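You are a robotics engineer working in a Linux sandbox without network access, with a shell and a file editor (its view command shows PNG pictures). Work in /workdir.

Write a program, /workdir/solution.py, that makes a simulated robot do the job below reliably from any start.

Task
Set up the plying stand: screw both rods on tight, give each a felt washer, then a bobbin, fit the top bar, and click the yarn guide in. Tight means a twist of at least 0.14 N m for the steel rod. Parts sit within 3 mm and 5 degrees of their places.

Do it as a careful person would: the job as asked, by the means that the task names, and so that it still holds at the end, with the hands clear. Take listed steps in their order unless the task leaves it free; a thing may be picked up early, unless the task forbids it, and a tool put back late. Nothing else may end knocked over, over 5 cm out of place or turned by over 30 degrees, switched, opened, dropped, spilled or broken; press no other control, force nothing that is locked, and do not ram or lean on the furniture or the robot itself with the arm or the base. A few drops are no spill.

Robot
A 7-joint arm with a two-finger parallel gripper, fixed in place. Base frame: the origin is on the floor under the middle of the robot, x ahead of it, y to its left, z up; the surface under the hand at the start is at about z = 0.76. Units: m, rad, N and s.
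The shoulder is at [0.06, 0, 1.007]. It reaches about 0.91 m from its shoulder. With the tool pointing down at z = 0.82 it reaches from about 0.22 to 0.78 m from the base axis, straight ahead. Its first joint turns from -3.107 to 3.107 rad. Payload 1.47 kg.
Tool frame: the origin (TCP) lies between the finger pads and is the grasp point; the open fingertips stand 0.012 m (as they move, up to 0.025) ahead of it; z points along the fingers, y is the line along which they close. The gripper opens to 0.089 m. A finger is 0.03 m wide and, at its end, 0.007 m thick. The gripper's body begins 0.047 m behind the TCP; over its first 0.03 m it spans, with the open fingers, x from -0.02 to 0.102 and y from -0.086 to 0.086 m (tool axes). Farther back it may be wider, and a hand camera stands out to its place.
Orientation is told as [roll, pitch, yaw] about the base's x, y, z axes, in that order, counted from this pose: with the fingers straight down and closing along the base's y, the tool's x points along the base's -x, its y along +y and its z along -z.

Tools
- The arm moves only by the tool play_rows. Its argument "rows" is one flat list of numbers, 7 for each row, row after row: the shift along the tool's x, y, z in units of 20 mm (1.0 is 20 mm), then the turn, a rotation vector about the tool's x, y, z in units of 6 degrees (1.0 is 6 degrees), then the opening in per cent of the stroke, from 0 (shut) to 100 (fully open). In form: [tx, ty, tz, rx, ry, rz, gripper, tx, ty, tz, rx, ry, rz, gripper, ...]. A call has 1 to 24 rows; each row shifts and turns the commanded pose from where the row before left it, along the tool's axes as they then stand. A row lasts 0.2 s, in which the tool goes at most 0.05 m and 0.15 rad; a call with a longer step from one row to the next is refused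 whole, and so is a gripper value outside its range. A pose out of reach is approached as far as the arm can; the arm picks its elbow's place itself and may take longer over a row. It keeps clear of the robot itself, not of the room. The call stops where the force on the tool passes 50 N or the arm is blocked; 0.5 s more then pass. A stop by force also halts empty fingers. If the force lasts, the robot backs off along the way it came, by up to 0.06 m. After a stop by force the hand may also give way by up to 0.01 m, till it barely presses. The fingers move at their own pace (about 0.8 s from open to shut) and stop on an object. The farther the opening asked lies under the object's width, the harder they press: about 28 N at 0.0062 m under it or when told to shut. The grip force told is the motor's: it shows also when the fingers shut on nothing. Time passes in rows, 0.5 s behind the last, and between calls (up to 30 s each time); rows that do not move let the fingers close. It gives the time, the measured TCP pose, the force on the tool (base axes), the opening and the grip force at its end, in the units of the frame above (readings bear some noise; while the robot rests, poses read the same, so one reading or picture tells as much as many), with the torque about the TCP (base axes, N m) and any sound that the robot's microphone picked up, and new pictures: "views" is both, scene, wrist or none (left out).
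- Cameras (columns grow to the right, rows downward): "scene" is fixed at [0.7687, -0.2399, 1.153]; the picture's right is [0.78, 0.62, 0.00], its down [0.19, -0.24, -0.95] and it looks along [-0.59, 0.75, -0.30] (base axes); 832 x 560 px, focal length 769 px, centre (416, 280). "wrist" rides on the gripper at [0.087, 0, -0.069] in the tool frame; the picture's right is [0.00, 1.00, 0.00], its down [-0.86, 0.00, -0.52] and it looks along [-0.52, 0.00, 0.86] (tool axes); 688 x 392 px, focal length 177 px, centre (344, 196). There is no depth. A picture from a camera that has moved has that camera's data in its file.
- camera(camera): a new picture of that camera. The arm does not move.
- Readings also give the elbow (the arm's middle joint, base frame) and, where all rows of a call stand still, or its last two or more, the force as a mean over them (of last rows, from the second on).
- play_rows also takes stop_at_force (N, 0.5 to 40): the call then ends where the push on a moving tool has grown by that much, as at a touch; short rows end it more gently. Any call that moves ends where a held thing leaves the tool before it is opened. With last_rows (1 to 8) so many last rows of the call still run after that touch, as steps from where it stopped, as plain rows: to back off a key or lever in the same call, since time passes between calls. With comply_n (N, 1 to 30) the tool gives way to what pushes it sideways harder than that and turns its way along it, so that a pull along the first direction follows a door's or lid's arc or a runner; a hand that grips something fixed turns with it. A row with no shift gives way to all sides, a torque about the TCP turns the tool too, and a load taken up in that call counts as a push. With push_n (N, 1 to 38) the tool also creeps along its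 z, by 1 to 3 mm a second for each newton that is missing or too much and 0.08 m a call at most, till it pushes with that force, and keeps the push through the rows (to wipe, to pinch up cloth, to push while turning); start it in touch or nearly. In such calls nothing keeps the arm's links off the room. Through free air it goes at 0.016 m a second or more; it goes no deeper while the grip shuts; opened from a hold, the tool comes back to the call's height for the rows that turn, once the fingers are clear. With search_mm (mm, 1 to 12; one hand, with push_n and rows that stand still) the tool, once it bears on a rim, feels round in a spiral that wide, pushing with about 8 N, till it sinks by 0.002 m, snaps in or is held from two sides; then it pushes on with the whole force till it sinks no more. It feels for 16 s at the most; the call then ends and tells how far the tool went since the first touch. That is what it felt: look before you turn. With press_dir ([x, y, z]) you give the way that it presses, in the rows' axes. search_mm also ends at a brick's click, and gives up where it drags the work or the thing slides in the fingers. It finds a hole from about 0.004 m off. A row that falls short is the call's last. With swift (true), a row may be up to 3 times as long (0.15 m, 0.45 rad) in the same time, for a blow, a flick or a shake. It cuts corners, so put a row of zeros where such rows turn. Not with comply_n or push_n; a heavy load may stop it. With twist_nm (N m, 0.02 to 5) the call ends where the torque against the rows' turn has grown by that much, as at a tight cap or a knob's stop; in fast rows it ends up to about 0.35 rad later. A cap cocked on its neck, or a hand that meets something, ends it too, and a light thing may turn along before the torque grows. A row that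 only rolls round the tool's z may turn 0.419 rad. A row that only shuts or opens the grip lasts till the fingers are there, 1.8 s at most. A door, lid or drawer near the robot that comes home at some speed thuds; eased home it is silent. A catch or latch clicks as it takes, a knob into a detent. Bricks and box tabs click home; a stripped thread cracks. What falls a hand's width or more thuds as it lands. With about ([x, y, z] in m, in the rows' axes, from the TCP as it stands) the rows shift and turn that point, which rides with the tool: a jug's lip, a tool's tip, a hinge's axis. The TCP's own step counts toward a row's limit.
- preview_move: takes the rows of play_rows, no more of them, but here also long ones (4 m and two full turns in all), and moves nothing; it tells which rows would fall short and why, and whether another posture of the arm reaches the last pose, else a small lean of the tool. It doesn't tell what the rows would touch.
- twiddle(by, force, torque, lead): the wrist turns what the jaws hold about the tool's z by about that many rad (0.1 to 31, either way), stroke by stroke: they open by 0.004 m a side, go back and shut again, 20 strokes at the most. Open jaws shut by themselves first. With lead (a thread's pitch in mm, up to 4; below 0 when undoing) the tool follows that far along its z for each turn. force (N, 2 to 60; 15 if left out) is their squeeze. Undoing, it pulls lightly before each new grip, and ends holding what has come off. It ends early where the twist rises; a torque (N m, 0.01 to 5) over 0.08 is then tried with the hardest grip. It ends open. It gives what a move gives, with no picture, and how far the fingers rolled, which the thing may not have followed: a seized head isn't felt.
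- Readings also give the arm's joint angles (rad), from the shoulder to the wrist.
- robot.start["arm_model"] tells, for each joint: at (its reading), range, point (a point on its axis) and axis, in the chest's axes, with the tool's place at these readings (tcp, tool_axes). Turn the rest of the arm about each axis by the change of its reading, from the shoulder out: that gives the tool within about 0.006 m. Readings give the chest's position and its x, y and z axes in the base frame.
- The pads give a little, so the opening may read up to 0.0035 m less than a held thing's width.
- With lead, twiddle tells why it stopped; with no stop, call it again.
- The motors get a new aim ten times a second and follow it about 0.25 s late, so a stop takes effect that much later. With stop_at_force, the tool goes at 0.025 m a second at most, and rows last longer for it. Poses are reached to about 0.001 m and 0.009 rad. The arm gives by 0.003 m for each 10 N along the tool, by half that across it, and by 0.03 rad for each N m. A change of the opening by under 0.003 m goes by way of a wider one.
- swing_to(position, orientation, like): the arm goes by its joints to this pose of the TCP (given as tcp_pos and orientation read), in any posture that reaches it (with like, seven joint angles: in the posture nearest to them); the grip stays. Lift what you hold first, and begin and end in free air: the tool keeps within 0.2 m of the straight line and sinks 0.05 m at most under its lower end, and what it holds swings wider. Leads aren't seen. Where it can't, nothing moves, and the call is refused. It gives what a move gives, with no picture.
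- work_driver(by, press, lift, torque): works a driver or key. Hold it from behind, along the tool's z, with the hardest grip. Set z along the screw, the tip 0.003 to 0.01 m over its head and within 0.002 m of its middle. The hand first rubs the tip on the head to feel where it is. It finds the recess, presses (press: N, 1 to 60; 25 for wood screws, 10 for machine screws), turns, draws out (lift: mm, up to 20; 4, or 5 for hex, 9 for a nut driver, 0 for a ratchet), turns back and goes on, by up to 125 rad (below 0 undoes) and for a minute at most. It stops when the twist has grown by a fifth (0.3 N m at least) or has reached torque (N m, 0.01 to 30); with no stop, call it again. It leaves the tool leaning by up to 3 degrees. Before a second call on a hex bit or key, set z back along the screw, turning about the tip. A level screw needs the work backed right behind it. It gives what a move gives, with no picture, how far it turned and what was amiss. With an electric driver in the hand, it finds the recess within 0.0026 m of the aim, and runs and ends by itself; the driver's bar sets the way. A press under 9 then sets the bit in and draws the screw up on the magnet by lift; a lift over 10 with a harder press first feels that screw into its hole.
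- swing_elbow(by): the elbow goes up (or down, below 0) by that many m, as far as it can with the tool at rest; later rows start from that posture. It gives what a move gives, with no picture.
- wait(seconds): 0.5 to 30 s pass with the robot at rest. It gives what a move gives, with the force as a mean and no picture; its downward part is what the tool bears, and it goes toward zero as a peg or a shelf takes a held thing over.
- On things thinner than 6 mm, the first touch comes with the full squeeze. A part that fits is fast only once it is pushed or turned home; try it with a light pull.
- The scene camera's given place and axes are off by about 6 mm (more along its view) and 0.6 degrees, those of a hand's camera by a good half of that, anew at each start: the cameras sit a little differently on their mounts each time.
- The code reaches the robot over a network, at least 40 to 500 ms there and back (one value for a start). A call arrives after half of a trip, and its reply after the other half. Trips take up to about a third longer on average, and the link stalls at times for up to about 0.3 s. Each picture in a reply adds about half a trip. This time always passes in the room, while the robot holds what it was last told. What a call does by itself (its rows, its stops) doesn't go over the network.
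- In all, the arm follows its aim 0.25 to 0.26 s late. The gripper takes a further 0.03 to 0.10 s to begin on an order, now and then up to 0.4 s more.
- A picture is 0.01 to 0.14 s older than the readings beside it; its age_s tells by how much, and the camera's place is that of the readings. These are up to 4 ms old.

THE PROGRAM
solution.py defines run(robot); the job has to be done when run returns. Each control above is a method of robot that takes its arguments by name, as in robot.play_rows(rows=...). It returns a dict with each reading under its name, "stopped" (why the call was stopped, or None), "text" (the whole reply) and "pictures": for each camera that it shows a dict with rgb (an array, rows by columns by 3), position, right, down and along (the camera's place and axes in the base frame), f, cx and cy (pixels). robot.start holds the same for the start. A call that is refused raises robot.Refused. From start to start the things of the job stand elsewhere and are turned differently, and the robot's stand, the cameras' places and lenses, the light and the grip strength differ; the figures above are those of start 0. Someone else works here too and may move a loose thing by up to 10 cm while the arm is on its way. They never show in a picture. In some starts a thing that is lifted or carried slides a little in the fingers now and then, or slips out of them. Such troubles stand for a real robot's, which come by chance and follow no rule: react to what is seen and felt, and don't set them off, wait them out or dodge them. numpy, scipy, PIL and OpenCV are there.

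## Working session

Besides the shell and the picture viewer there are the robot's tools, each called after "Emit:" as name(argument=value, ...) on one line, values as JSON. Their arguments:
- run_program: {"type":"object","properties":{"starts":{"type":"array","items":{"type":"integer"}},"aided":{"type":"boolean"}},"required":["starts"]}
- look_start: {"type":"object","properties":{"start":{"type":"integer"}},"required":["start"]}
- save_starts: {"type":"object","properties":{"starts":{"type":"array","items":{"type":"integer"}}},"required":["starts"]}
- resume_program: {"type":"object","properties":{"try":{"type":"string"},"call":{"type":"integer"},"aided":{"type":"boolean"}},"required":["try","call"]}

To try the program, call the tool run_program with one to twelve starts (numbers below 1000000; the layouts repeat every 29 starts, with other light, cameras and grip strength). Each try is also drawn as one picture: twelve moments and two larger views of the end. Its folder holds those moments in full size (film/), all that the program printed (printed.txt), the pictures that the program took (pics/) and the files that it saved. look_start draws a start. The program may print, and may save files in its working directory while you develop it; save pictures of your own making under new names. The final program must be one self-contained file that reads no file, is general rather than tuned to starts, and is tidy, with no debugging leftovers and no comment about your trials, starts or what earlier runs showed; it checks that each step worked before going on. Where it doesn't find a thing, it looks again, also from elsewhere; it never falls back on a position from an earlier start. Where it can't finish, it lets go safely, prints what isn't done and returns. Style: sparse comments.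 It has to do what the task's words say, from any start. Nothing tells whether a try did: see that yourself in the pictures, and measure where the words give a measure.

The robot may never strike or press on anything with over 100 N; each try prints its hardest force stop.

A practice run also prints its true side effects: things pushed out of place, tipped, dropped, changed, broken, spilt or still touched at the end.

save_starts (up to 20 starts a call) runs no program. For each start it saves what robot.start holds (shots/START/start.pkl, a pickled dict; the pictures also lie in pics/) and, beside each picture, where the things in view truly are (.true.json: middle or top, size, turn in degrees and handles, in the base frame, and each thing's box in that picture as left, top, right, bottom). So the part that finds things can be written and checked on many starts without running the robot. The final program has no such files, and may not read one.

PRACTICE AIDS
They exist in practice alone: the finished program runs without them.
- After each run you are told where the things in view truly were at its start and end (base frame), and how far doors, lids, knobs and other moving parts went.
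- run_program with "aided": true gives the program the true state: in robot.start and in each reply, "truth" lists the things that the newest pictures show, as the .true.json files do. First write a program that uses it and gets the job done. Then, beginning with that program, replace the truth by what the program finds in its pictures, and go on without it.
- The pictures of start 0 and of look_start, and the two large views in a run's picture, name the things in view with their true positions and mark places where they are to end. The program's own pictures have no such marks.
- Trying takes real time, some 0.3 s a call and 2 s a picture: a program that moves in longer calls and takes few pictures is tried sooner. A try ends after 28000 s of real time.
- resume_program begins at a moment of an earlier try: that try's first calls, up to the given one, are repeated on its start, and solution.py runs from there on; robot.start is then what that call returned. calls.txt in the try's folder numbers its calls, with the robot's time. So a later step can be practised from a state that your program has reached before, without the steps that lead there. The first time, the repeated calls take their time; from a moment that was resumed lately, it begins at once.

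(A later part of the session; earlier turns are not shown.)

```bash
cd /workdir && ls && wc -l src/* dev/* && cat src/a_geometry.py src/b_parts.py
```

```text
crop.py
dev
mont.py
pics
runs
shots
solution.py
src
start0
summ.py
summ.txt
v
  176 src/a_geometry.py
   49 src/b_parts.py
   61 src/c_arm.py
  401 src/e_job.py
   17 dev/data.py
   26 dev/e1.py
   34 dev/e2.py
   30 dev/e3.py
   28 dev/e4.py
   29 dev/e5.py
   50 dev/e6.py
   25 dev/e7.py
   45 dev/fake.py
   46 dev/feas.py
   28 dev/feas2.py
   42 dev/hook.py
    2 dev/last.sh
   24 dev/lay.py
   38 dev/m0.py
   58 dev/m1.py
   53 dev/m2.py
   22 dev/rect.py
   21 dev/sil.py
   14 dev/tile.py
   15 dev/truth.py
   66 dev/truthscene.py
 1400 total
"""Set up the plying stand: rods, felt washers, bobbins, top bar and yarn guide."""
from dataclasses import dataclass

import cv2
import numpy as np
from scipy import ndimage
from scipy.spatial.transform import Rotation

rad = np.radians
UP = np.array([0.0, 0.0, 1.0])
FLIP = np.diag([1.0, -1.0, -1.0])
SHOULDER = np.array([0.06, 0.0])

TABLE = 0.76
BASE_TOP = 0.789
BOARD_TOP = 0.778
FOOT_TOP = 0.805
ROD_SHOULDER = 0.924
ROD_TOP = 0.945
STUDS = ((0.05, 0.016), (-0.05, 0.016))
SOCKET = (0.0, -0.036)


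class Trouble(Exception):
    """A step did not go as planned."""


def wrap(angle):
    return (angle + np.pi) % (2 * np.pi) - np.pi


def spin(angle):
    c, s = np.cos(angle), np.sin(angle)
    return np.array([[c, -s], [s, c]])


def bearing(points):
    points = np.asarray(points)
    return np.arctan2(points[..., 1] - SHOULDER[1], points[..., 0] - SHOULDER[0])


# A pose is [x, y, z, heading, roll, tilt] of the TCP. The heading points to the camera's
# side of the hand, and a positive tilt leans the hand back to that side.
def axes_of(poses):
    return Rotation.from_euler("ZXY", np.asarray(poses)[..., 3:]).as_matrix() @ FLIP


def pose_for(point, grip, heading, tilt=0.0, roll=0.0):
    """The poses that put the tool-frame point grip at point."""
    angles = np.stack(np.broadcast_arrays(heading, roll, tilt), -1).astype(float)
    poses = np.concatenate([np.zeros_like(angles), angles], -1)
    poses[..., :3] = point - axes_of(poses) @ grip
    return poses


def raised(poses, height):
    return poses + np.r_[0, 0, height, 0, 0, 0]


def between(keys, step=0.04, turn=0.12):
    """Poses along the key poses, swinging round the robot so that the wrist stays in range."""
    keys = np.array(keys, float)
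    side = np.unwrap(bearing(keys))
    polar = np.column_stack([side, np.linalg.norm(keys[:, :2] - SHOULDER, axis=1), keys[:, 2],
                             wrap(keys[:, 3] - side), keys[:, 4:]])
    path = [polar[:1]]
    for a, b in zip(polar, polar[1:]):
        d = b - a
        length = np.linalg.norm([d[0] * max(a[1], b[1]), d[1], d[2]])
        count = int(np.ceil(max(length / step, np.linalg.norm([d[0] + d[3], d[4], d[5]]) / turn)))
        path.append(np.linspace(a, b, count + 1)[1:])
    side, radius, z, heading, roll, tilt = np.vstack(path).T
    return np.column_stack([SHOULDER[0] + radius * np.cos(side), SHOULDER[1] + radius * np.sin(side),
                            z, side + heading, roll, tilt])


class Kinematics:
    """How comfortably the arm reaches poses with its elbow up."""

    FREE = [0, 1, 3, 4, 5, 6]

    def __init__(self, start):
        model = start["arm_model"]
        chest = np.array(start["chest position"])
        self.at, self.axis = np.array(model["at"]), np.array(model["axis"])
        self.point, self.tcp = np.array(model["point"]) + chest, np.array(model["tcp"]) + chest
        self.tool = np.array(model["tool_axes"]).T

    def forward(self, q):
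        turn, shift = np.tile(np.eye(3), (len(q), 1, 1)), np.zeros((len(q), 3))
        axes, points = [], []
        for j in range(7):
            axes.append(turn @ self.axis[j])
            points.append(turn @ self.point[j] + shift)
            joint = Rotation.from_rotvec(axes[j] * (q[:, j:j + 1] - self.at[j])).as_matrix()
            turn, shift = joint @ turn, np.einsum("nij,nj->ni", joint, shift - points[j]) + points[j]
        tcp = turn @ self.tcp + shift
        jacobian = np.stack([np.hstack([np.cross(a, tcp - p), a]) for a, p in zip(axes, points)], -1)
        return tcp, turn @ self.tool, jacobian

    def solve(self, poses):
        side, axes = bearing(poses), axes_of(poses)
        q = np.tile([0.0, 0.4, 0.0, 1.5, 0.0, 1.3, 0.0], (len(poses), 1))
        q[:, 0], q[:, 6] = side, wrap(side - poses[:, 3])
        for _ in range(14):
            tcp, tool, jacobian = self.forward(q)
            error = np.hstack([poses[:, :3] - tcp,
                               Rotation.from_matrix(axes @ tool.transpose(0, 2, 1)).as_rotvec()])
            j = jacobian[:, :, self.FREE]
            jt = j.transpose(0, 2, 1)
            step = np.linalg.solve(jt @ j + 1e-4 * np.eye(6), jt @ error[..., None])[..., 0]
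            q[:, self.FREE] += step / np.maximum(1, np.abs(step).max(1, keepdims=True) / 0.5)
        return q, np.linalg.norm(error, axis=1) < 0.002

    def room(self, poses):
        """Joint travel left before a stretched elbow, a straight wrist or a limit (rad)."""
        q, solved = self.solve(poses.reshape(-1, 6))
        left = np.min([q[:, 3] - 0.42, 2.95 - q[:, 3], 2.6 - np.abs(q[:, 4]), q[:, 5] - 0.15,
                       2.9 - q[:, 5], 2.95 - np.abs(q[:, 6])], axis=0)
        return np.where(solved, left, -1.0).reshape(poses.shape[:-1])


def fingertip(gap):
    return np.interp(gap, [0.022, 0.038, 0.058, 0.089], [0.025, 0.024, 0.0212, 0.012])


def prism(outline, half_width):
    """Points on the sides of an extruded polygon, as (across, along the extrusion, z)."""
    corners = np.array(outline, float)
    edge = np.vstack([np.linspace(a, b, int(np.linalg.norm(b - a) / 9) + 2)[1:]
                      for a, b in zip(corners, np.roll(corners, -1, 0))])
    layers = np.linspace(-half_width, half_width, 2 * int(half_width / 9) + 3)
    return np.array([(u, v, z) for u, z in edge for v in layers]) / 1000


def hand_points(gap):
    """The hand's outer surface in the tool frame."""
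    half, tip = 500 * gap, 1000 * fingertip(gap)
    finger = prism([(half, tip), (half + 7, tip), (half + 14, tip - 25), (half + 22, tip - 45),
                    (51 + 0.78 * half, -38 - 0.6 * half), (50, -90), (half, tip - 45)], 15)[:, [1, 0, 2]]
    ring = np.linspace(0, 2 * np.pi, 24, endpoint=False)
    wrist = [np.column_stack([r * np.cos(ring), r * np.sin(ring), 0 * ring + z])
             for r, z in ((0.045, -0.15), (0.05, -0.175), (0.08, -0.2), (0.125, -0.25))]
    return np.vstack([finger, finger * [1, -1, 1],
                      prism([(-22, -47), (22, -47), (36, -145), (-36, -145)], 50),
                      prism([(-33, -80), (-55, -80), (-55, -120), (-33, -120)], 16),
                      prism([(75, -83), (96, -66), (107, -85), (86, -101), (36, -130), (36, -118)], 14),
                      *wrist])


def block(centre, top, radius=0.0, half=(0.0, 0.0), yaw=0.0):
    """An obstacle: a rounded rectangle that stands on the table."""
    return [centre[0], centre[1], yaw, half[0], half[1], radius, top]


def clearance(poses, points, blocks, enough=0.04):
    """The least distance from the tool-frame points to the obstacles, for each pose."""
    flat = poses.reshape(-1, 6)
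    cloud = (points @ axes_of(flat).transpose(0, 2, 1) + flat[:, None, :3]).astype(np.float32)
    least = np.full(cloud.shape[:2], enough, np.float32)
    for x, y, yaw, half_x, half_y, radius, top in blocks:
        span = np.hypot(half_x, half_y) + radius + enough
        near = (cloud[..., 2] < top + enough) & (np.abs(cloud[..., 0] - x) < span)
        p = cloud[near]
        local = np.abs((p[:, :2] - (x, y)) @ spin(yaw)) - (half_x, half_y)
        aside = np.linalg.norm(np.maximum(local, 0), axis=1) + np.minimum(local.max(1), 0) - radius
        above = p[:, 2] - top
        distance = np.where((aside > 0) & (above > 0), np.hypot(aside, above), np.maximum(aside, above))
        least[near] = np.minimum(least[near], distance)
    return least.min(1).reshape(poses.shape[:-1])


def pad_point(tilt, gap, depth):
    """The point between the pads that leaves their lowest corner depth below it."""
    x = np.clip(0.02 * np.sin(tilt), -0.006, 0.006)
    return np.array([x, 0, fingertip(gap) - (depth - (0.015 - abs(x)) * abs(np.sin(tilt))) / np.cos(tilt)])


@dataclass
class Solid:
    """An upright cylinder or box in a part's frame, and the colour cue that marks it out."""
    low: float
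    high: float
    radius: float = 0.0
    half: tuple = (0.0, 0.0)
    at: tuple = (0.0, 0.0)
    cue: str = ""


SOLIDS = {
    "base": [Solid(0, 0.029, half=(0.1, 0.055), cue="warm"),
             Solid(0.029, 0.029, 0.0095, at=SOCKET, cue="yellow"),
             Solid(0.029, 0.029, 0.0047, at=SOCKET, cue="dark"),
             *[Solid(0.029, 0.038, 0.004, at=stud) for stud in STUDS]],
    "board": [Solid(0, 0.018, half=(0.055, 0.085), cue="warm")],
    "rod": [Solid(0, 0.016, 0.0125, cue="yellow"), Solid(0.016, 0.135, 0.005), Solid(0.135, 0.156, 0.003)],
    "washer": [Solid(0, 0.006, 0.019, cue="red")],
    "bobbin": [Solid(0, 0.008, 0.029), Solid(0.008, 0.092, 0.024, cue="purple"),
               Solid(0.092, 0.1, 0.029, cue="light"), Solid(0.1, 0.1, 0.006, cue="dark")],
    "bar": [Solid(0, 0.014, half=(0.068, 0.011), cue="warm"),
            *[Solid(0.014, 0.014, 0.0036, at=(x, 0), cue="dark") for x in (-0.05, 0.05)]],
    "guide": [Solid(0, 0.014, 0.004), Solid(0.014, 0.071, 0.009, cue="red"), Solid(0.071, 0.092, 0.0105)],
}
HAND = "hand"


@dataclass(eq=False)
class Part:
    """A thing that is loose (no holder), sits on another thing, or is in the hand."""
    kind: str
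    holder: object = None
    seat: tuple = (0.0, 0.0, TABLE)
    pivot: float = 0.0

    def sit(self, holder, seat):
        self.holder, self.seat = holder, seat


def part_points(part, hold):
    """A held part's outline in the tool frame."""
    ring = np.linspace(0, 2 * np.pi, 12, endpoint=False)
    ring = np.column_stack([np.cos(ring), np.sin(ring)])
    points = [(*(solid.at + solid.radius * way + np.clip(2 * way, -1, 1) * solid.half), solid.low - part.pivot)
              for solid in SOLIDS[part.kind] for way in ring]
    return np.array(points) @ (FLIP @ Rotation.from_euler("y", -hold[2]).as_matrix()).T + (hold[0], 0, hold[1])
```

```bash
cd /workdir && cat src/c_arm.py src/e_job.py
```

```text
class Arm:
    """The robot's moves, in terms of poses, and its latest readings."""

    STROKE = 0.089

    def __init__(self, robot):
        self.robot = robot
        self.kinematics = Kinematics(robot.start)
        self.opening = self.STROKE
        self.sounds = ""
        self.read(robot.start)

    def read(self, reply):
        self.reply = reply
        self.axes = Rotation.from_euler("xyz", reply["orientation"]).as_matrix() @ np.diag([-1.0, 1, -1])
        self.pose = np.r_[reply["tcp_pos"], Rotation.from_matrix(self.axes @ FLIP).as_euler("ZXY")]
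        self.gap = reply["finger_gap"]
        self.sounds += str(reply.get("heard", ""))

    def at(self, point):
        return self.pose[:3] + self.axes @ point

    def play(self, path, **options):
        """Follows the path from its first pose on; False if the call was stopped."""
        axes = axes_of(path)
        back = axes[:-1].transpose(0, 2, 1)
        shift = np.einsum("nij,nj->ni", back, np.diff(path[:, :3], axis=0)) / 0.02
        turn = Rotation.from_matrix(back @ axes[1:]).as_rotvec() / rad(6)
        rows = np.column_stack([shift, turn, np.full(len(shift), 100 * self.opening / self.STROKE)])
        for first in range(0, len(rows), 24):
            self.read(self.robot.play_rows(rows=rows[first:first + 24].ravel().tolist(), **options))
            if self.reply["stopped"] or "out of reach" in self.reply["text"]:
                return False
        return True

    def shift(self, by, step=0.02, **options):
        count = max(1, int(np.ceil(np.linalg.norm(by) / step)))
        return self.play(np.linspace(self.pose, self.pose + np.r_[by, 0, 0, 0], count + 1), **options)

    def settle(self, pose):
        """Makes up the last small error exactly, in the present posture."""
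        axes = axes_of(pose)
        if (np.linalg.norm(pose[:3] - self.pose[:3]) > 0.02
                or Rotation.from_matrix(axes.T @ self.axes).magnitude() > 0.15):
            raise Trouble("the hand did not get to its place")
        orientation = Rotation.from_matrix(axes @ np.diag([-1.0, 1, -1])).as_euler("xyz")
        self.read(self.robot.swing_to(position=pose[:3].tolist(), orientation=orientation.tolist(),
                                      like=self.reply["joint angles"]))

    def grip(self, opening):
        self.opening = opening
        self.play(np.array([self.pose, self.pose]))

    def rest(self):
        self.read(self.robot.wait(seconds=0.5))

    def twist(self, point):
        """The torque on the hand about the vertical through point."""
        return self.reply["ft_torque"][2] + np.cross(self.pose[:3] - point, self.reply["ft_force"])[2]


@dataclass
class Grasp:
    """How a part is taken: height of the grip on it, its width there, and the hand's room."""
    height: float
    width: float
    opening: float
    depth: float
    lift: float


GRASPS = {
    "rod": Grasp(0.127, 0.010, 0.030, 0.024, 0.10),
    "washer": Grasp(0.003, 0.038, 0.052, 0.0075, 0.10),
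    "bobbin": Grasp(0.096, 0.058, 0.076, 0.019, 0.12),
    "bar": Grasp(0.009, 0.022, 0.036, 0.0065, 0.10),
    "guide": Grasp(0.061, 0.018, 0.034, 0.012, 0.10),
}
HEADINGS = rad(np.arange(-175, 180, 5))
PITCH = 0.00125
TIGHT = 0.14


class Job:
    def __init__(self, robot):
        self.arm = Arm(robot)
        self.scene = Scene(robot, self.arm)

    def merit(self, poses, opening, lift, without=()):
        """Above zero where the hand has room and reach, 1 where it has plenty of both."""
        room = self.arm.kinematics.room
        reach = np.minimum(room(poses) - 0.05, room(raised(poses, lift)))
        space = clearance(poses, hand_points(opening), self.scene.blocks(without)) - 0.002
        return np.minimum(np.tanh(reach / 0.3), np.tanh(space / 0.01))

    def travel(self, goal):
        """Goes to the goal over the top of everything, drawing in where reach demands it."""
        arm, held = self.arm, self.scene.held
        points = hand_points(max(arm.gap, arm.opening))
        if held:
            points = np.vstack([points, part_points(held, self.scene.hold)])
        blocks = self.scene.blocks()
        ends = np.array([arm.pose, goal])
        level = ROD_TOP + 0.025 - (points @ axes_of(ends).transpose(0, 2, 1))[..., 2].min()
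        tops = []
        for end in ends:
            ladder = np.linspace(end, raised(end, max(0, level - end[2])), 16)
            tops.append(ladder[max(0, np.cumprod(arm.kinematics.room(ladder) > 0.03).sum() - 1)])
        options = []
        for limit, aside in ((0.9, 0), (0.62, 0), (0.54, 0), (0.46, 0), (0.54, 0.15), (0.54, -0.15)):
            vias = np.array(tops)
            side = bearing(vias) + aside
            radius = np.minimum(limit, np.linalg.norm(vias[:, :2] - SHOULDER, axis=1))
            vias[:, :2] = SHOULDER + radius[:, None] * np.column_stack([np.cos(side), np.sin(side)])
            vias[:, 2] = np.maximum(vias[:, 2], level)
            vias[:, 3] += aside
            if limit < 0.9:
                vias[:, 4:] *= (0, bool(held))
            crossing = between([tops[0], *vias, tops[1]], step=0.015)
            if arm.kinematics.room(crossing)[1:].min(initial=1) > 0:
                options.append((clearance(crossing, points, blocks, 0.015).min(), -len(options), vias))
                if options[-1][0] > 0.012:
                    break
        if not options or max(options)[0] < 0.004:
            raise Trouble("no free way for the hand")
        if not arm.play(between([arm.pose, tops[0], *max(options)[2], tops[1], goal])):
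            raise Trouble("the arm was stopped on its way")
        arm.settle(goal)

    def descend(self, point, goal, force=4):
        """Lowers a tool-frame point onto the goal, easing off sideways rubs; gives the height left."""
        arm = self.arm
        for _ in range(12):
            before = arm.at(point)
            arrived = arm.shift(np.r_[np.clip(goal[:2] - before[:2], -0.001, 0.001), goal[2] - before[2]],
                                step=0.005, stop_at_force=force)
            if arrived or before[2] - arm.at(point)[2] < 0.001:
                break
        return arm.at(point)[2] - goal[2]

    def pick_options(self, part, tilt, grasp):
        """The poses in which the part could be taken at this tilt, and their merits."""
        axes, origin = self.scene.frame(part)
        headings, rolls = bearing(origin) + HEADINGS, 0.0
        if part.kind == "bar":
            headings = np.arctan2(axes[1, 0], axes[0, 0]) + np.array([[0], [np.pi]])
            rolls = rad([0, -6, 6, -12, 12])
        poses = pose_for(origin + grasp.height * UP, pad_point(tilt, grasp.width, grasp.depth),
                         headings, tilt, rolls).reshape(-1, 6)
        return poses, self.merit(poses, grasp.opening, grasp.lift, (part, part.holder)) - 2 * np.abs(poses[:, 4])

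    def choose_tilt(self, part, tilts, placing):
        """The tilt that serves best both for taking the part and for placing it."""
        best, choice = 0, None
        for rank, tilt in enumerate(rad(tilts)):
            if best > 0.95 ** rank:
                break
            merit = 0.95 ** rank * min(self.pick_options(part, tilt, GRASPS[part.kind])[1].max(), placing(tilt))
            if merit > best:
                best, choice = merit, tilt
        if choice is None:
            raise Trouble(f"no way to take the {part.kind} to its place")
        return choice

    def pick(self, part, tilts, placing):
        arm, scene, grasp = self.arm, self.scene, GRASPS[part.kind]
        tilt = self.choose_tilt(part, tilts, placing)
        poses, merits = self.pick_options(part, tilt, grasp)
        pose = poses[merits.argmax()]
        grip = pad_point(tilt, grasp.width, grasp.depth)
        spot = lambda: scene.frame(part)[1] + grasp.height * UP
        planned = spot()
        arm.grip(grasp.opening)
        self.travel(raised(pose, SOLIDS[part.kind][-1].high - grasp.height + grasp.depth + 0.025))
        scene.look(part)
        if np.linalg.norm(spot() - planned) > 0.008:
            raise Trouble(f"the {part.kind} has been moved")
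        if part.kind == "bar":
            axes = scene.frame(part)[0]
            pose[3] += wrap(2 * (np.arctan2(axes[1, 0], axes[0, 0]) - pose[3])) / 2
        arm.settle(pose_for(np.r_[spot()[:2], arm.at(grip)[2]], grip, pose[3], tilt, pose[4]))
        if self.descend(grip, spot(), 3) > 0.003:
            raise Trouble(f"the hand met something over the {part.kind}")
        scene.look(part)
        error = spot() - arm.at(grip)
        if np.linalg.norm(error) > 0.005:
            raise Trouble(f"the {part.kind} is not between the fingers")
        if np.linalg.norm(error) > 0.001:
            arm.shift(error)
        arm.grip(0)
        if not self.grips(grasp.width):
            arm.grip(grasp.opening)
            raise Trouble(f"the fingers missed the {part.kind}")
        scene.take(part, grasp.height)
        arm.shift(0.03 * UP, step=0.008)
        self.check_hold()

    def grips(self, width):
        return -0.004 < self.arm.gap - width < 0.003

    def check_hold(self):
        part = self.scene.held
        if not self.grips(GRASPS[part.kind].width):
            raise Trouble(f"the {part.kind} slipped out of the fingers")

    def place_poses(self, kind, seat, height, tilt, headings=None, rolls=0.0):
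        """Poses that would hold a part of this kind with its underside at height over a seat."""
        grasp = GRASPS[kind]
        point = self.scene.on_base(seat, height + grasp.height)
        grip = self.scene.grip if self.scene.held else pad_point(tilt, grasp.width, grasp.depth)
        return pose_for(point, grip, bearing(point) + HEADINGS if headings is None else headings, tilt, rolls)

    def present(self, seat, entry, heading, roll=0.0, offset=(0, 0)):
        """Holds the part just over the entry to its seat, aligned by sight."""
        arm, scene = self.arm, self.scene
        kind, yaw = scene.held.kind, scene.yaw(scene.base)

        def over(gap):
            turn = wrap(scene.yaw(scene.base) - yaw) * (kind == "bar")
            return self.place_poses(kind, np.add(seat, offset), entry + gap, scene.hold[2], heading + turn, roll)

        goal = over(0.018)
        if np.linalg.norm(goal[:2] - arm.pose[:2]) > 0.01 or abs(wrap(goal[3] - arm.pose[3])) > 0.1:
            self.travel(goal)
        else:
            arm.shift((goal[2] - arm.pose[2]) * UP, step=0.01)
        self.check_hold()
        scene.look(scene.base)
        if np.linalg.norm(over(0.018)[:3] - goal[:3]) > 0.012:
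            raise Trouble(f"the {kind} is not over its place")
        arm.settle(over(0.006))

    def insert(self, seat, entry, end, heading, roll=0.0):
        """Threads the held part from entry down to end, trying around where it catches."""
        arm, scene = self.arm, self.scene
        part = scene.held
        for offset in ((0, 0), (0, 0), (0.0012, 0), (-0.0012, 0), (0, 0.0012), (0, -0.0012)):
            self.present(seat, entry, heading, roll, offset)
            left = self.descend(scene.grip, scene.on_base(np.add(seat, offset), end + part.pivot))
            scene.touched(scene.base)
            self.check_hold()
            if left < min(0.012, (entry - end) / 2):
                return left
        raise Trouble(f"the {part.kind} does not go on")

    def release(self, seat):
        part = self.scene.held
        self.arm.grip(GRASPS[part.kind].opening)
        self.scene.put(part, seat)

    def arc(self, poses, opening, lift, without=()):
        """The longest run of these headings that the hand can sweep, from its start."""
        free = self.merit(poses, opening, lift, without) > 0.25
        runs, count = ndimage.label(free & (np.abs(HEADINGS) < (2.9 if abs(poses[0, 5]) > 0.1 else 2.5)))
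        return max((poses[runs == run][::-1] for run in range(1, count + 1)), key=len, default=poses[:0])

    def rod_arc(self, stud, tilt, rod):
        poses = self.place_poses("rod", stud, BASE_TOP + 0.005, tilt)
        return self.arc(poses, GRASPS["rod"].opening, 0.03, (rod,))

    def foot_arc(self, stud, rod):
        point, tilt = self.scene.on_base(stud, FOOT_TOP - 0.003), rad(39)
        poses = pose_for(point, pad_point(tilt, 0.025, 0.0105), bearing(point) + HEADINGS, tilt)
        return self.arc(poses, 0.04, 0.1, (rod, self.scene.base))

    def sweep(self, grip, angle, sink=0.0, **options):
        """Turns the hand clockwise about the vertical through grip; gives the angle it went."""
        arm = self.arm
        start = arm.pose
        count = int(np.ceil(abs(angle) / (0.26 if np.abs(start[4:]).max() < 0.02 else 0.13)))
        share = np.linspace(0, 1, count + 1)
        path = pose_for(arm.at(grip) - np.outer(share, sink * UP), grip, start[3] - angle * share, start[5], start[4])
        if np.abs(start[4:]).max() < 0.02:
            path[:, 4:] = 0
        wrist = arm.reply["joint angles"][6]
        arm.play(path, **options)
        turned = start[3] - arm.pose[3]
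        return turned + 2 * np.pi * np.round((arm.reply["joint angles"][6] - wrist - turned) / (2 * np.pi))

    def start_thread(self, rod, stud):
        """Sets the held rod on its stud and turns it till a light pull no longer lifts it."""
        arm, scene = self.arm, self.scene
        for attempt in range(4):
            arc = self.rod_arc(stud, scene.hold[2], rod)
            if len(arc) < 10:
                raise Trouble("no room to turn the rod")
            self.present(stud, BASE_TOP + 0.009, arc[0, 3])
            left = self.descend(scene.grip, scene.on_base(stud, BASE_TOP + rod.pivot), 3)
            scene.touched(scene.base)
            down = (arm.axes.T @ -UP).tolist()
            if attempt > 1:
                arm.play(np.array([arm.pose] * 3), push_n=8, search_mm=4, press_dir=down)
            turned = self.sweep(scene.grip, arc[0, 3] - arc[-1, 3], push_n=3, press_dir=down)
            self.check_hold()
            if not arm.shift(0.005 * UP, step=0.001, stop_at_force=7):
                return turned
        raise Trouble("the rod's thread does not take")

    def run_down(self, rod, stud, turned):
        """Spins the rod down by its shaft, stroke by stroke, till it bottoms."""
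        arm, grasp = self.arm, GRASPS["rod"]
        arc = max((self.rod_arc(stud, tilt, rod) for tilt in rad([0, -20, -30])), key=len)
        grip, angle = pad_point(arc[0, 5], grasp.width, grasp.depth), arc[0, 3] - arc[-1, 3]
        self.travel(raised(arc[0], 0.07))
        self.scene.look(self.scene.base)
        point = self.scene.on_base(stud, BASE_TOP + 0.005 + grasp.height)
        start = pose_for(point, grip, arc[0, 3], arc[0, 5])
        arm.settle(raised(start, 0.07))
        if self.descend(grip, point) > 0.003:
            raise Trouble("the hand met something over the rod")
        self.scene.touched(self.scene.base)
        while turned < 9 * 2 * np.pi:
            arm.settle(start)
            arm.grip(0)
            if not self.grips(grasp.width):
                raise Trouble("the rod is not between the fingers")
            went = self.sweep(grip, angle, PITCH * angle / (2 * np.pi), twist_nm=0.06)
            turned += went
            bottomed = arm.reply["stopped"] and turned > 5 * 2 * np.pi
            arm.grip(grasp.opening)
            if bottomed:
                return
            self.sweep(grip, -went)

    def tighten(self, rod, stud):
        """Twists the rod tight by its foot, where the fingers have leverage."""
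        arm, scene = self.arm, self.scene
        arc = self.foot_arc(stud, rod)
        if len(arc) < 3:
            raise Trouble("no room to reach the rod's foot")
        arc = arc[max(0, (len(arc) - 10) // 2):][:10]
        tilt = arc[0, 5]
        grip = pad_point(tilt, 0.025, 0.0105)
        arm.grip(0.04)
        self.travel(raised(arc[0], 0.1))
        scene.look(scene.base)
        point = scene.on_base(stud, FOOT_TOP - 0.003)
        start = pose_for(point, grip, arc[0, 3], tilt)
        arm.settle(raised(start, 0.1))
        if self.descend(grip, point + 0.003 * UP) > 0.003:
            raise Trouble("the hand met something near the rod's foot")
        scene.touched(scene.base)
        firm = 0
        for _ in range(10):
            arm.settle(start)
            arm.grip(0)
            if not self.grips(0.025):
                raise Trouble("the rod's foot is not between the fingers")
            for _ in arc[1:]:
                self.sweep(grip, rad(5))
                twists = [arm.twist(point)]
                while np.mean(twists) > 0.9 * TIGHT and len(twists) < 5:
                    arm.rest()
                    twists.append(arm.twist(point))
                firm += np.mean(twists) > 1.1 * TIGHT
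                if np.mean(twists) > 1.4 * TIGHT or firm == 3:
                    arm.grip(0.04)
                    return
            arm.grip(0.04)
            self.sweep(grip, wrap(arm.pose[3] - start[3]))
        raise Trouble("the rod does not get tight")

    def fit_rod(self, rod, stud):
        if rod.holder is not self.scene.base:
            if rod.holder is not HAND:
                self.pick(rod, (0, -12, -20, -28, -36), lambda tilt: min(1, len(self.rod_arc(stud, tilt, rod)) / 24))
            turned = self.start_thread(rod, stud)
            self.release((*stud, BASE_TOP - TABLE))
            self.run_down(rod, stud, turned)
        self.tighten(rod, stud)

    def fit_round(self, part, stud, seated, end):
        """Threads a washer or a bobbin onto a rod; end is its height where the fingers let go."""
        grasp, scene = GRASPS[part.kind], self.scene
        rod = [p for p in scene.parts if p.kind == "rod" and p.seat[:2] == stud]

        def options(tilt):
            poses = self.place_poses(part.kind, stud, end, tilt)
            return poses, self.merit(poses, grasp.opening, ROD_TOP + 0.02 - end, rod)

        if part.holder is not HAND:
            self.pick(part, (0, -12, -20, -28), lambda tilt: options(tilt)[1].max())
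        poses, merits = options(scene.hold[2])
        self.insert(stud, ROD_TOP, end, poses[merits.argmax(), 3])
        self.release((*stud, seated - TABLE))

    def fit_washer(self, washer, stud):
        self.fit_round(washer, stud, FOOT_TOP, ROD_TOP - 0.06)

    def fit_bobbin(self, bobbin, stud):
        self.fit_round(bobbin, stud, FOOT_TOP + 0.006, FOOT_TOP + 0.004)

    def fit_bar(self, bar):
        scene, middle = self.scene, (0.0, STUDS[0][1])

        def options(tilt):
            headings = scene.yaw(scene.base) + np.array([[0], [np.pi]])
            poses = self.place_poses("bar", middle, ROD_SHOULDER, tilt, headings, rad([0, -3, 3, -6, 6, -9, 9]))
            poses = poses.reshape(-1, 6)
            return poses, self.merit(poses, GRASPS["bar"].opening, 0.04) * 0.1 ** (np.abs(poses[:, 4]) / 0.15)

        if bar.holder is not HAND:
            self.pick(bar, (0, -10, 10, -20, 20, -30, -36), lambda tilt: options(tilt)[1].max())
        poses, merits = options(scene.hold[2])
        heading, roll = poses[merits.argmax(), 3:5]
        self.insert(middle, ROD_TOP, ROD_SHOULDER - 0.002 if abs(roll) < 0.06 else ROD_TOP - 0.007, heading, roll)
        self.release((*middle, ROD_SHOULDER - TABLE))

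    def fit_guide(self, guide):
        scene, seated = self.scene, BASE_TOP - 0.014

        def options(tilt):
            poses = self.place_poses("guide", SOCKET, seated, tilt)
            return poses, self.merit(poses, GRASPS["guide"].opening, 0.1, (guide,))

        if guide.holder is not HAND:
            self.pick(guide, (20, -20, 30, -30, -10, 10), lambda tilt: options(tilt)[1].max())
        poses, merits = options(scene.hold[2])
        self.arm.sounds = ""
        self.insert(SOCKET, BASE_TOP, seated - 0.002, poses[merits.argmax(), 3])
        if "snap" not in self.arm.sounds:
            self.arm.shift(-0.005 * UP, step=0.001, stop_at_force=12)
        if "snap" not in self.arm.sounds:
            raise Trouble("the guide does not click")
        self.release((*SOCKET, seated - TABLE))

    def steps(self):
        scene = self.scene
        rods, washers, bobbins = (scene.of_kind(kind) for kind in ("rod", "washer", "bobbin"))
        studs = sorted(STUDS, key=lambda stud: len(self.foot_arc(stud, None)))
        rods.sort(key=lambda rod: np.linalg.norm(scene.frame(rod)[1][:2] - SHOULDER))
        return [*[("a rod", self.fit_rod, pair) for pair in zip(rods, studs)],
                *[("a felt washer", self.fit_washer, pair) for pair in zip(washers, studs)],
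                *[("a bobbin", self.fit_bobbin, pair) for pair in zip(bobbins, studs)],
                ("the top bar", self.fit_bar, scene.of_kind("bar")),
                ("the yarn guide", self.fit_guide, scene.of_kind("guide"))]

    def withdraw(self):
        pose = self.arm.pose
        side = bearing(pose)
        self.travel(np.r_[SHOULDER + 0.45 * np.array([np.cos(side), np.sin(side)]), 1.1, side, 0, -0.3])


def run(robot):
    job = Job(robot)
    job.scene.survey(job)
    for name, step, arguments in job.steps():
        for attempt in range(3):
            try:
                step(*arguments)
                break
            except Trouble as trouble:
                print(f"Trouble with {name}: {trouble}.")
                if "slipped" in str(trouble):
                    job.scene.look(None)
                    return
        else:
            break
    job.withdraw()
    job.scene.look(None)
```

```bash
cd /workdir && cat dev/truthscene.py dev/hook.py dev/fake.py dev/data.py dev/truth.py
```

```text
class Scene:
    NAMES = dict(base='plying stand base', rod='steel rod', washer='felt washer', bobbin='plying bobbin', bar='top bar', guide='yarn guide', board='parts board')
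    def __init__(self, robot, arm):
        self.robot, self.arm, self.held, self.hold = robot, arm, None, None
        self.base, self.board = Part('base'), Part('board')
        self.parts = [self.base, self.board, Part('bar'), Part('bobbin'), Part('bobbin'), Part('guide', self.board, (0, -0.06, 0.004))]
        self.parts += [Part('rod', self.board, (x, 0.06, 0.018)) for x in (-0.03, 0.03)] + [Part('washer', self.board, (x, 0, 0.026)) for x in (-0.0345, 0.0345)]
        self.place = {}
    grip = property(lambda s: np.array([s.hold[0], 0, s.hold[1]]))
    def of_kind(self, kind): return [p for p in self.parts if p.kind == kind]
    def yaw(self, part): return self.place[part][2]
    def frame(self, part):
        if part.holder is None:
            x, y, yaw = self.place[part]
            return Rotation.from_euler('z', yaw).as_matrix(), np.array([x, y, part.seat[2]])
        if part.holder is HAND:
            axes = self.arm.axes @ FLIP @ Rotation.from_euler('y', -self.hold[2]).as_matrix()
            return axes, self.arm.at(self.grip) - part.pivot * axes[:, 2]
        axes, origin = self.frame(part.holder)
        return axes, origin + axes @ part.seat
    def on_base(self, seat, z):
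        axes, origin = self.frame(self.base)
        return np.r_[(origin + axes @ (*seat[:2], 0))[:2], z]
    def blocks(self, without=()):
        out = []
        for part in self.parts:
            if part not in without and part.holder is not HAND:
                axes, origin = self.frame(part)
                out += [block(origin + axes @ (*s.at, 0), origin[2] + s.high, s.radius, s.half, np.arctan2(axes[1, 0], axes[0, 0])) for s in SOLIDS[part.kind] if s.high > s.low]
        return out
    def touched(self, part): pass
    def take(self, part, height):
        g = self.arm.axes.T @ (self.frame(part)[1] + height * UP - self.arm.pose[:3])
        part.holder, part.pivot, self.held, self.hold = HAND, height, part, np.array([g[0], g[2], self.arm.pose[5]])
    def put(self, part, seat):
        part.sit(self.base, seat); self.held = None
    def survey(self, job):
        arm = self.arm; T = self.robot.start['truth']
        b0 = np.mean([bearing(t['centre']) for t in T if t['name'] in ('felt washer', 'plying bobbin')])
        for db in (-22, 0, 22) if bearing(arm.pose) < b0 else (22, 0, -22):
            b = b0+rad(db)
            arm.play(between([arm.pose, [SHOULDER[0]+.47*np.cos(b), .47*np.sin(b), 1.10, b, 0, rad(-20)]]))
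            T = self.snap()+T
        self.update(T)
    def snap(self):
        return self.robot.camera(camera='wrist')['truth']
    def update(self, T):
        for kind in ('base', 'bar', 'board', 'bobbin'):
            ts = list({tuple(t['centre']): t for t in T if t['name'] == self.NAMES[kind]}.values())
            for k, part in enumerate(self.of_kind(kind)):
                low = [t for t in ts if t['foot_top_z'][0] < 0.763]
                if part.holder is None and low:
                    t = min(low, key=lambda t: np.linalg.norm(t['centre'][:2]-self.place[part][:2])) if part in self.place else low[k]
                    if kind == 'bobbin' and part in self.place and np.linalg.norm(t['centre'][:2]-self.place[part][:2]) > 0.06 and len(low) < sum(p.holder is None for p in self.of_kind(kind)): continue
                    self.place[part] = np.array([*t['centre'][:2], rad(t['yaw'])])
        if self.held:
            p = self.held; axes, origin = self.frame(p); c = origin+axes[:, 2]*SOLIDS[p.kind][-1].high/2
            ts = [t for t in T if t['name'] == self.NAMES[p.kind]]
            if ts:
                t = min(ts, key=lambda t: np.linalg.norm(t['centre']-c)); e = self.arm.axes.T @ (t['centre']-c)
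                print('   held', p.kind, 'offset in tool', (e*1000).round(1), 'tilt', t['tilt'])
                if 0.0015 < np.linalg.norm(e) < 0.03: self.hold[:2] += e[[0, 2]]
    def look(self, part):
        self.update(self.snap())


import pickle as _pickle, traceback as _tb, sys as _sys, time as _time
class _Spy:
    def __init__(s, robot):
        s.r, s.log, s.start, s.Refused, s.job, s.n = robot, [], robot.start, robot.Refused, None, 0
        s.lines = open('trace.txt', 'w'); s.note('start', {}, robot.start)
    def note(s, name, kw, d):
        stack = [f.name for f in _tb.extract_stack()[:-2] if f.name not in ('run', '_run', '<module>', 'call', 'play', 'wrapped') and 'solution' in f.filename]
        e = {k: v for k, v in d.items() if k != 'pictures'}; e.update(call=name, n=s.n, stack=stack, kw={k: v for k, v in kw.items() if k != 'rows'})
        if s.job: e['pose'] = s.job.arm.pose; e['gap'] = s.job.arm.gap; e['opening'] = s.job.arm.opening
        for cam, p in (d.get('pictures') or {}).items():
            p = dict(p); p['png'] = cv2.imencode('.png', p.pop('rgb'))[1]; e['picture' if cam == 'wrist' and name == 'camera' else cam] = p
            if s.job:
                sc = s.job.scene; ix = lambda h: h if h is None or h is HAND else sc.parts.index(h)
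                e['parts'] = [(q.kind, ix(q.holder), q.seat, q.pivot) for q in sc.parts]; e['hold'] = None if not sc.held else np.array(sc.hold)
        s.log.append(e)
        if 'tcp_pos' in d:
            known = ('time', 'tcp_pos', 'orientation', 'ft_', 'finger_gap', 'gripper_force', 'joint', 'elbow', 'chest', 'mean f')
            extra = [l[:70] for l in d['text'].split('\n') if l and not l.startswith(known)]
            print(s.n, '>'.join(stack[-3:]), 't%.0f' % d['time'], d['tcp_pos'], d['orientation'], 'F', d['ft_force'], d['ft_torque'][2], 'gap', d['finger_gap'], 'q', d['joint angles'][2], d['joint angles'][3], d['joint angles'][6], *extra, file=s.lines, flush=True)
        else: print(s.n, '>'.join(stack[-3:]), name, file=s.lines, flush=True)
        s.n += 1
    def __getattr__(s, name):
        def call(**kw):
            try: d = getattr(s.r, name)(**kw)
            except s.r.Refused as e:
                print(s.n, 'REFUSED', name, e, file=s.lines, flush=True); s.n += 1; raise
            s.note(name, kw, d); return d
        return call
_run, _init, _print = run, Job.__init__, print
def run(robot):
    spy = _Spy(robot)
    def init(self, r): _init(self, r); spy.job = self
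    def say(*a, **k):
        if 'file' in k: return _print(*a, **k)
        _print('   ##', *a, file=spy.lines, flush=True)
        if not str(a[0]).startswith('  '): _print(*a)
    Job.__init__ = init; globals()['print'] = say
    try: _run(spy)
    except Exception: say(_tb.format_exc()[-900:])
    finally: _pickle.dump(spy.log, open('log.pkl', 'wb'))
"""Kinematic stand-in for the robot: checks the logic offline (no physics)."""
import sys,pickle,numpy as np,os,time,importlib.util
sys.path[:0]=['/workdir/dev']
from truth import things
from scipy.spatial.transform import Rotation as Rot
def module():
    src=''.join(open('/workdir/'+f).read() for f in ('src/a_geometry.py','src/b_parts.py','src/c_arm.py','dev/truthscene.py','src/e_job.py'))
    open('/tmp/fake_sol.py','w').write(src); sp=importlib.util.spec_from_file_location('fake_sol','/tmp/fake_sol.py'); m=importlib.util.module_from_spec(sp); sys.modules['fake_sol']=m; sp.loader.exec_module(m); return m
m=module()
class Fake:
    class Refused(Exception): pass
    def __init__(s,n):
        s.start=pickle.load(open(f'/workdir/shots/{n}/start.pkl','rb')); s.T=[t for t in things(n) if 'yaw' in t]
        if not any(t['name']=='parts board' for t in s.T):
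            w=[t for t in s.T if t['name']=='felt washer']; s.T.append(dict(w[0],name='parts board',centre=list(np.mean([t['centre'] for t in w],0)),foot_top_z=[.76,.79]))
        s.start['truth']=s.T; s.p=np.array(s.start['tcp_pos']); s.R=np.diag([-1.,1,-1]); s.gap=.089; s.K=m.Kinematics(s.start); s.turn=0; s.minroom=9; s.time=0
    def reply(s,stopped=None,**k):
        pose=np.r_[s.p,Rot.from_matrix(s.R@m.FLIP).as_euler('ZXY')]; q,ok=s.K.solve(pose[None])
        return dict(tcp_pos=s.p.copy(),orientation=Rot.from_matrix(s.R@np.diag([-1.,1,-1])).as_euler('xyz'),finger_gap=s.gap,stopped=stopped,text='',ft_torque=[0,0,.25],ft_force=[0,0,0],**{'joint angles':list(q[0])},**k)
    def play_rows(s,rows,**k):
        import traceback; st=[f.name for f in traceback.extract_stack()]; P=[]
        for r in np.reshape(rows,(-1,7)):
            assert np.linalg.norm(r[:3])<=2.5 and (np.linalg.norm(r[3:6])*np.radians(6)<=.15 or np.hypot(r[3],r[4])<1e-6),(r,st)
            s.p=s.p+s.R@r[:3]*.02; s.R=s.R@Rot.from_rotvec(r[3:6]*np.radians(6)).as_matrix(); P.append(np.r_[s.p,Rot.from_matrix(s.R@m.FLIP).as_euler('ZXY')]); s.time+=.2
        s.time+=.8; room=s.K.room(np.array(P)).min()
        if room<0: print('   short',room,st[-6:-1])
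        if r[6]>0: s.gap=r[6]*.00089
        elif s.gap>0 and 'grip' in st: s.gap=.025 if 'tighten' in st else .01 if 'fit_rod' in st else .038 if 'fit_washer' in st else .058 if 'fit_bobbin' in st else .022 if 'fit_bar' in st else .018
        stop=k.get('stop_at_force')==7 or 'twist_nm' in k
        if k.get('stop_at_force')==7: s.p[2]-=.005
        if 'stop_at_force' in k and 'start_thread' in st and 'descend' in st: s.p[2]+=.008
        return s.reply('x' if stop else None,heard='snap')
    def swing_to(s,position,orientation,like):
        s.p=np.array(position); s.R=Rot.from_euler('xyz',orientation).as_matrix()@np.diag([-1.,1,-1]); s.time+=1; return s.reply()
    def wait(s,seconds): s.time+=1; return s.reply()
    def camera(s,camera): s.time+=.5; return dict(truth=s.T)
if __name__=='__main__':
  for n in map(int,sys.argv[1:]):
    t0=time.time(); f=Fake(n); out=[]
    ct=m.Job.choose_tilt
    def choose(self,part,*a):
        t=ct(self,part,*a); out.append('%s%d'%(part.kind[:3],round(np.degrees(t if np.isscalar(t) else t[0])))); return t
    m.Job.choose_tilt=choose; m.print=lambda *a: None if a[0].startswith('  ') else out.append(a[0])
    m.run(f); m.Job.choose_tilt=ct
    print(n,' '.join(out),'sim %.0f cpu %.0f'%(f.time,time.time()-t0),flush=True)
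import pickle,numpy as np,cv2,glob
def load(run):
    L=pickle.load(open(f'/workdir/runs/{run}/log.pkl','rb')); out=[]
    for d in L:
        if 'picture' in d:
            d['picture']['rgb']=cv2.imdecode(d['picture']['png'],1); out.append(d)
    return L,out
def proj(p,P):
    Q=np.asarray(P)-p['position']; z=Q@p['along']; return np.stack([p['cx']+p['f']*(Q@p['right'])/z,p['cy']+p['f']*(Q@p['down'])/z],-1)
def crop(p,P,half,k):
    u,v=proj(p,P); im=cv2.getRectSubPix(p['rgb'],(2*half[0],2*half[1]),(float(u),float(v)))
    return cv2.resize(im[:,:,::-1],None,fx=k,fy=k,interpolation=cv2.INTER_CUBIC)
def grid(ims,cols):
    ims=list(ims)
    while len(ims)%cols: ims.append(ims[0]*0)
    return np.vstack([np.hstack(ims[i:i+cols]) for i in range(0,len(ims),cols)])
def tget(T,n): return [t for t in T if t['name']==n]
import json,numpy as np
def things(s):
    T={}
    for c in ('scene','wrist'):
        for t in json.load(open(f'/workdir/shots/{s}/pics/000_{c}.true.json'))['things']:
            T.setdefault((t['name'],tuple(t['centre'])),t)
    return list(T.values())
def get(T,n): return [t for t in T if t['name']==n]
if __name__=='__main__':
  for s in range(29):
    T=things(s); r=lambda p: round(float(np.hypot(p[0]-.06,p[1])),3)
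    b=get(T,'plying stand base')[0]; a=np.radians(b['yaw']); R=np.array([[np.cos(a),-np.sin(a)],[np.sin(a),np.cos(a)]])
    pts=[b['centre'][:2]+R@v for v in ([.05,.012],[-.05,.012],[0,-.04])]
    rad=np.degrees(np.arctan2(b['centre'][1],b['centre'][0]-.06))
    print(s,'studs',[r(p) for p in pts[:2]],'sock',r(pts[2]),'dir',int((b['yaw']-90-rad+180)%360-180),'rods',[r(t['centre']) for t in get(T,'steel rod')],'wash',[r(t['centre']) for t in get(T,'felt washer')],'bob',[r(t['centre']) for t in get(T,'plying bobbin')],'bar',r(get(T,'top bar')[0]['centre']))
```

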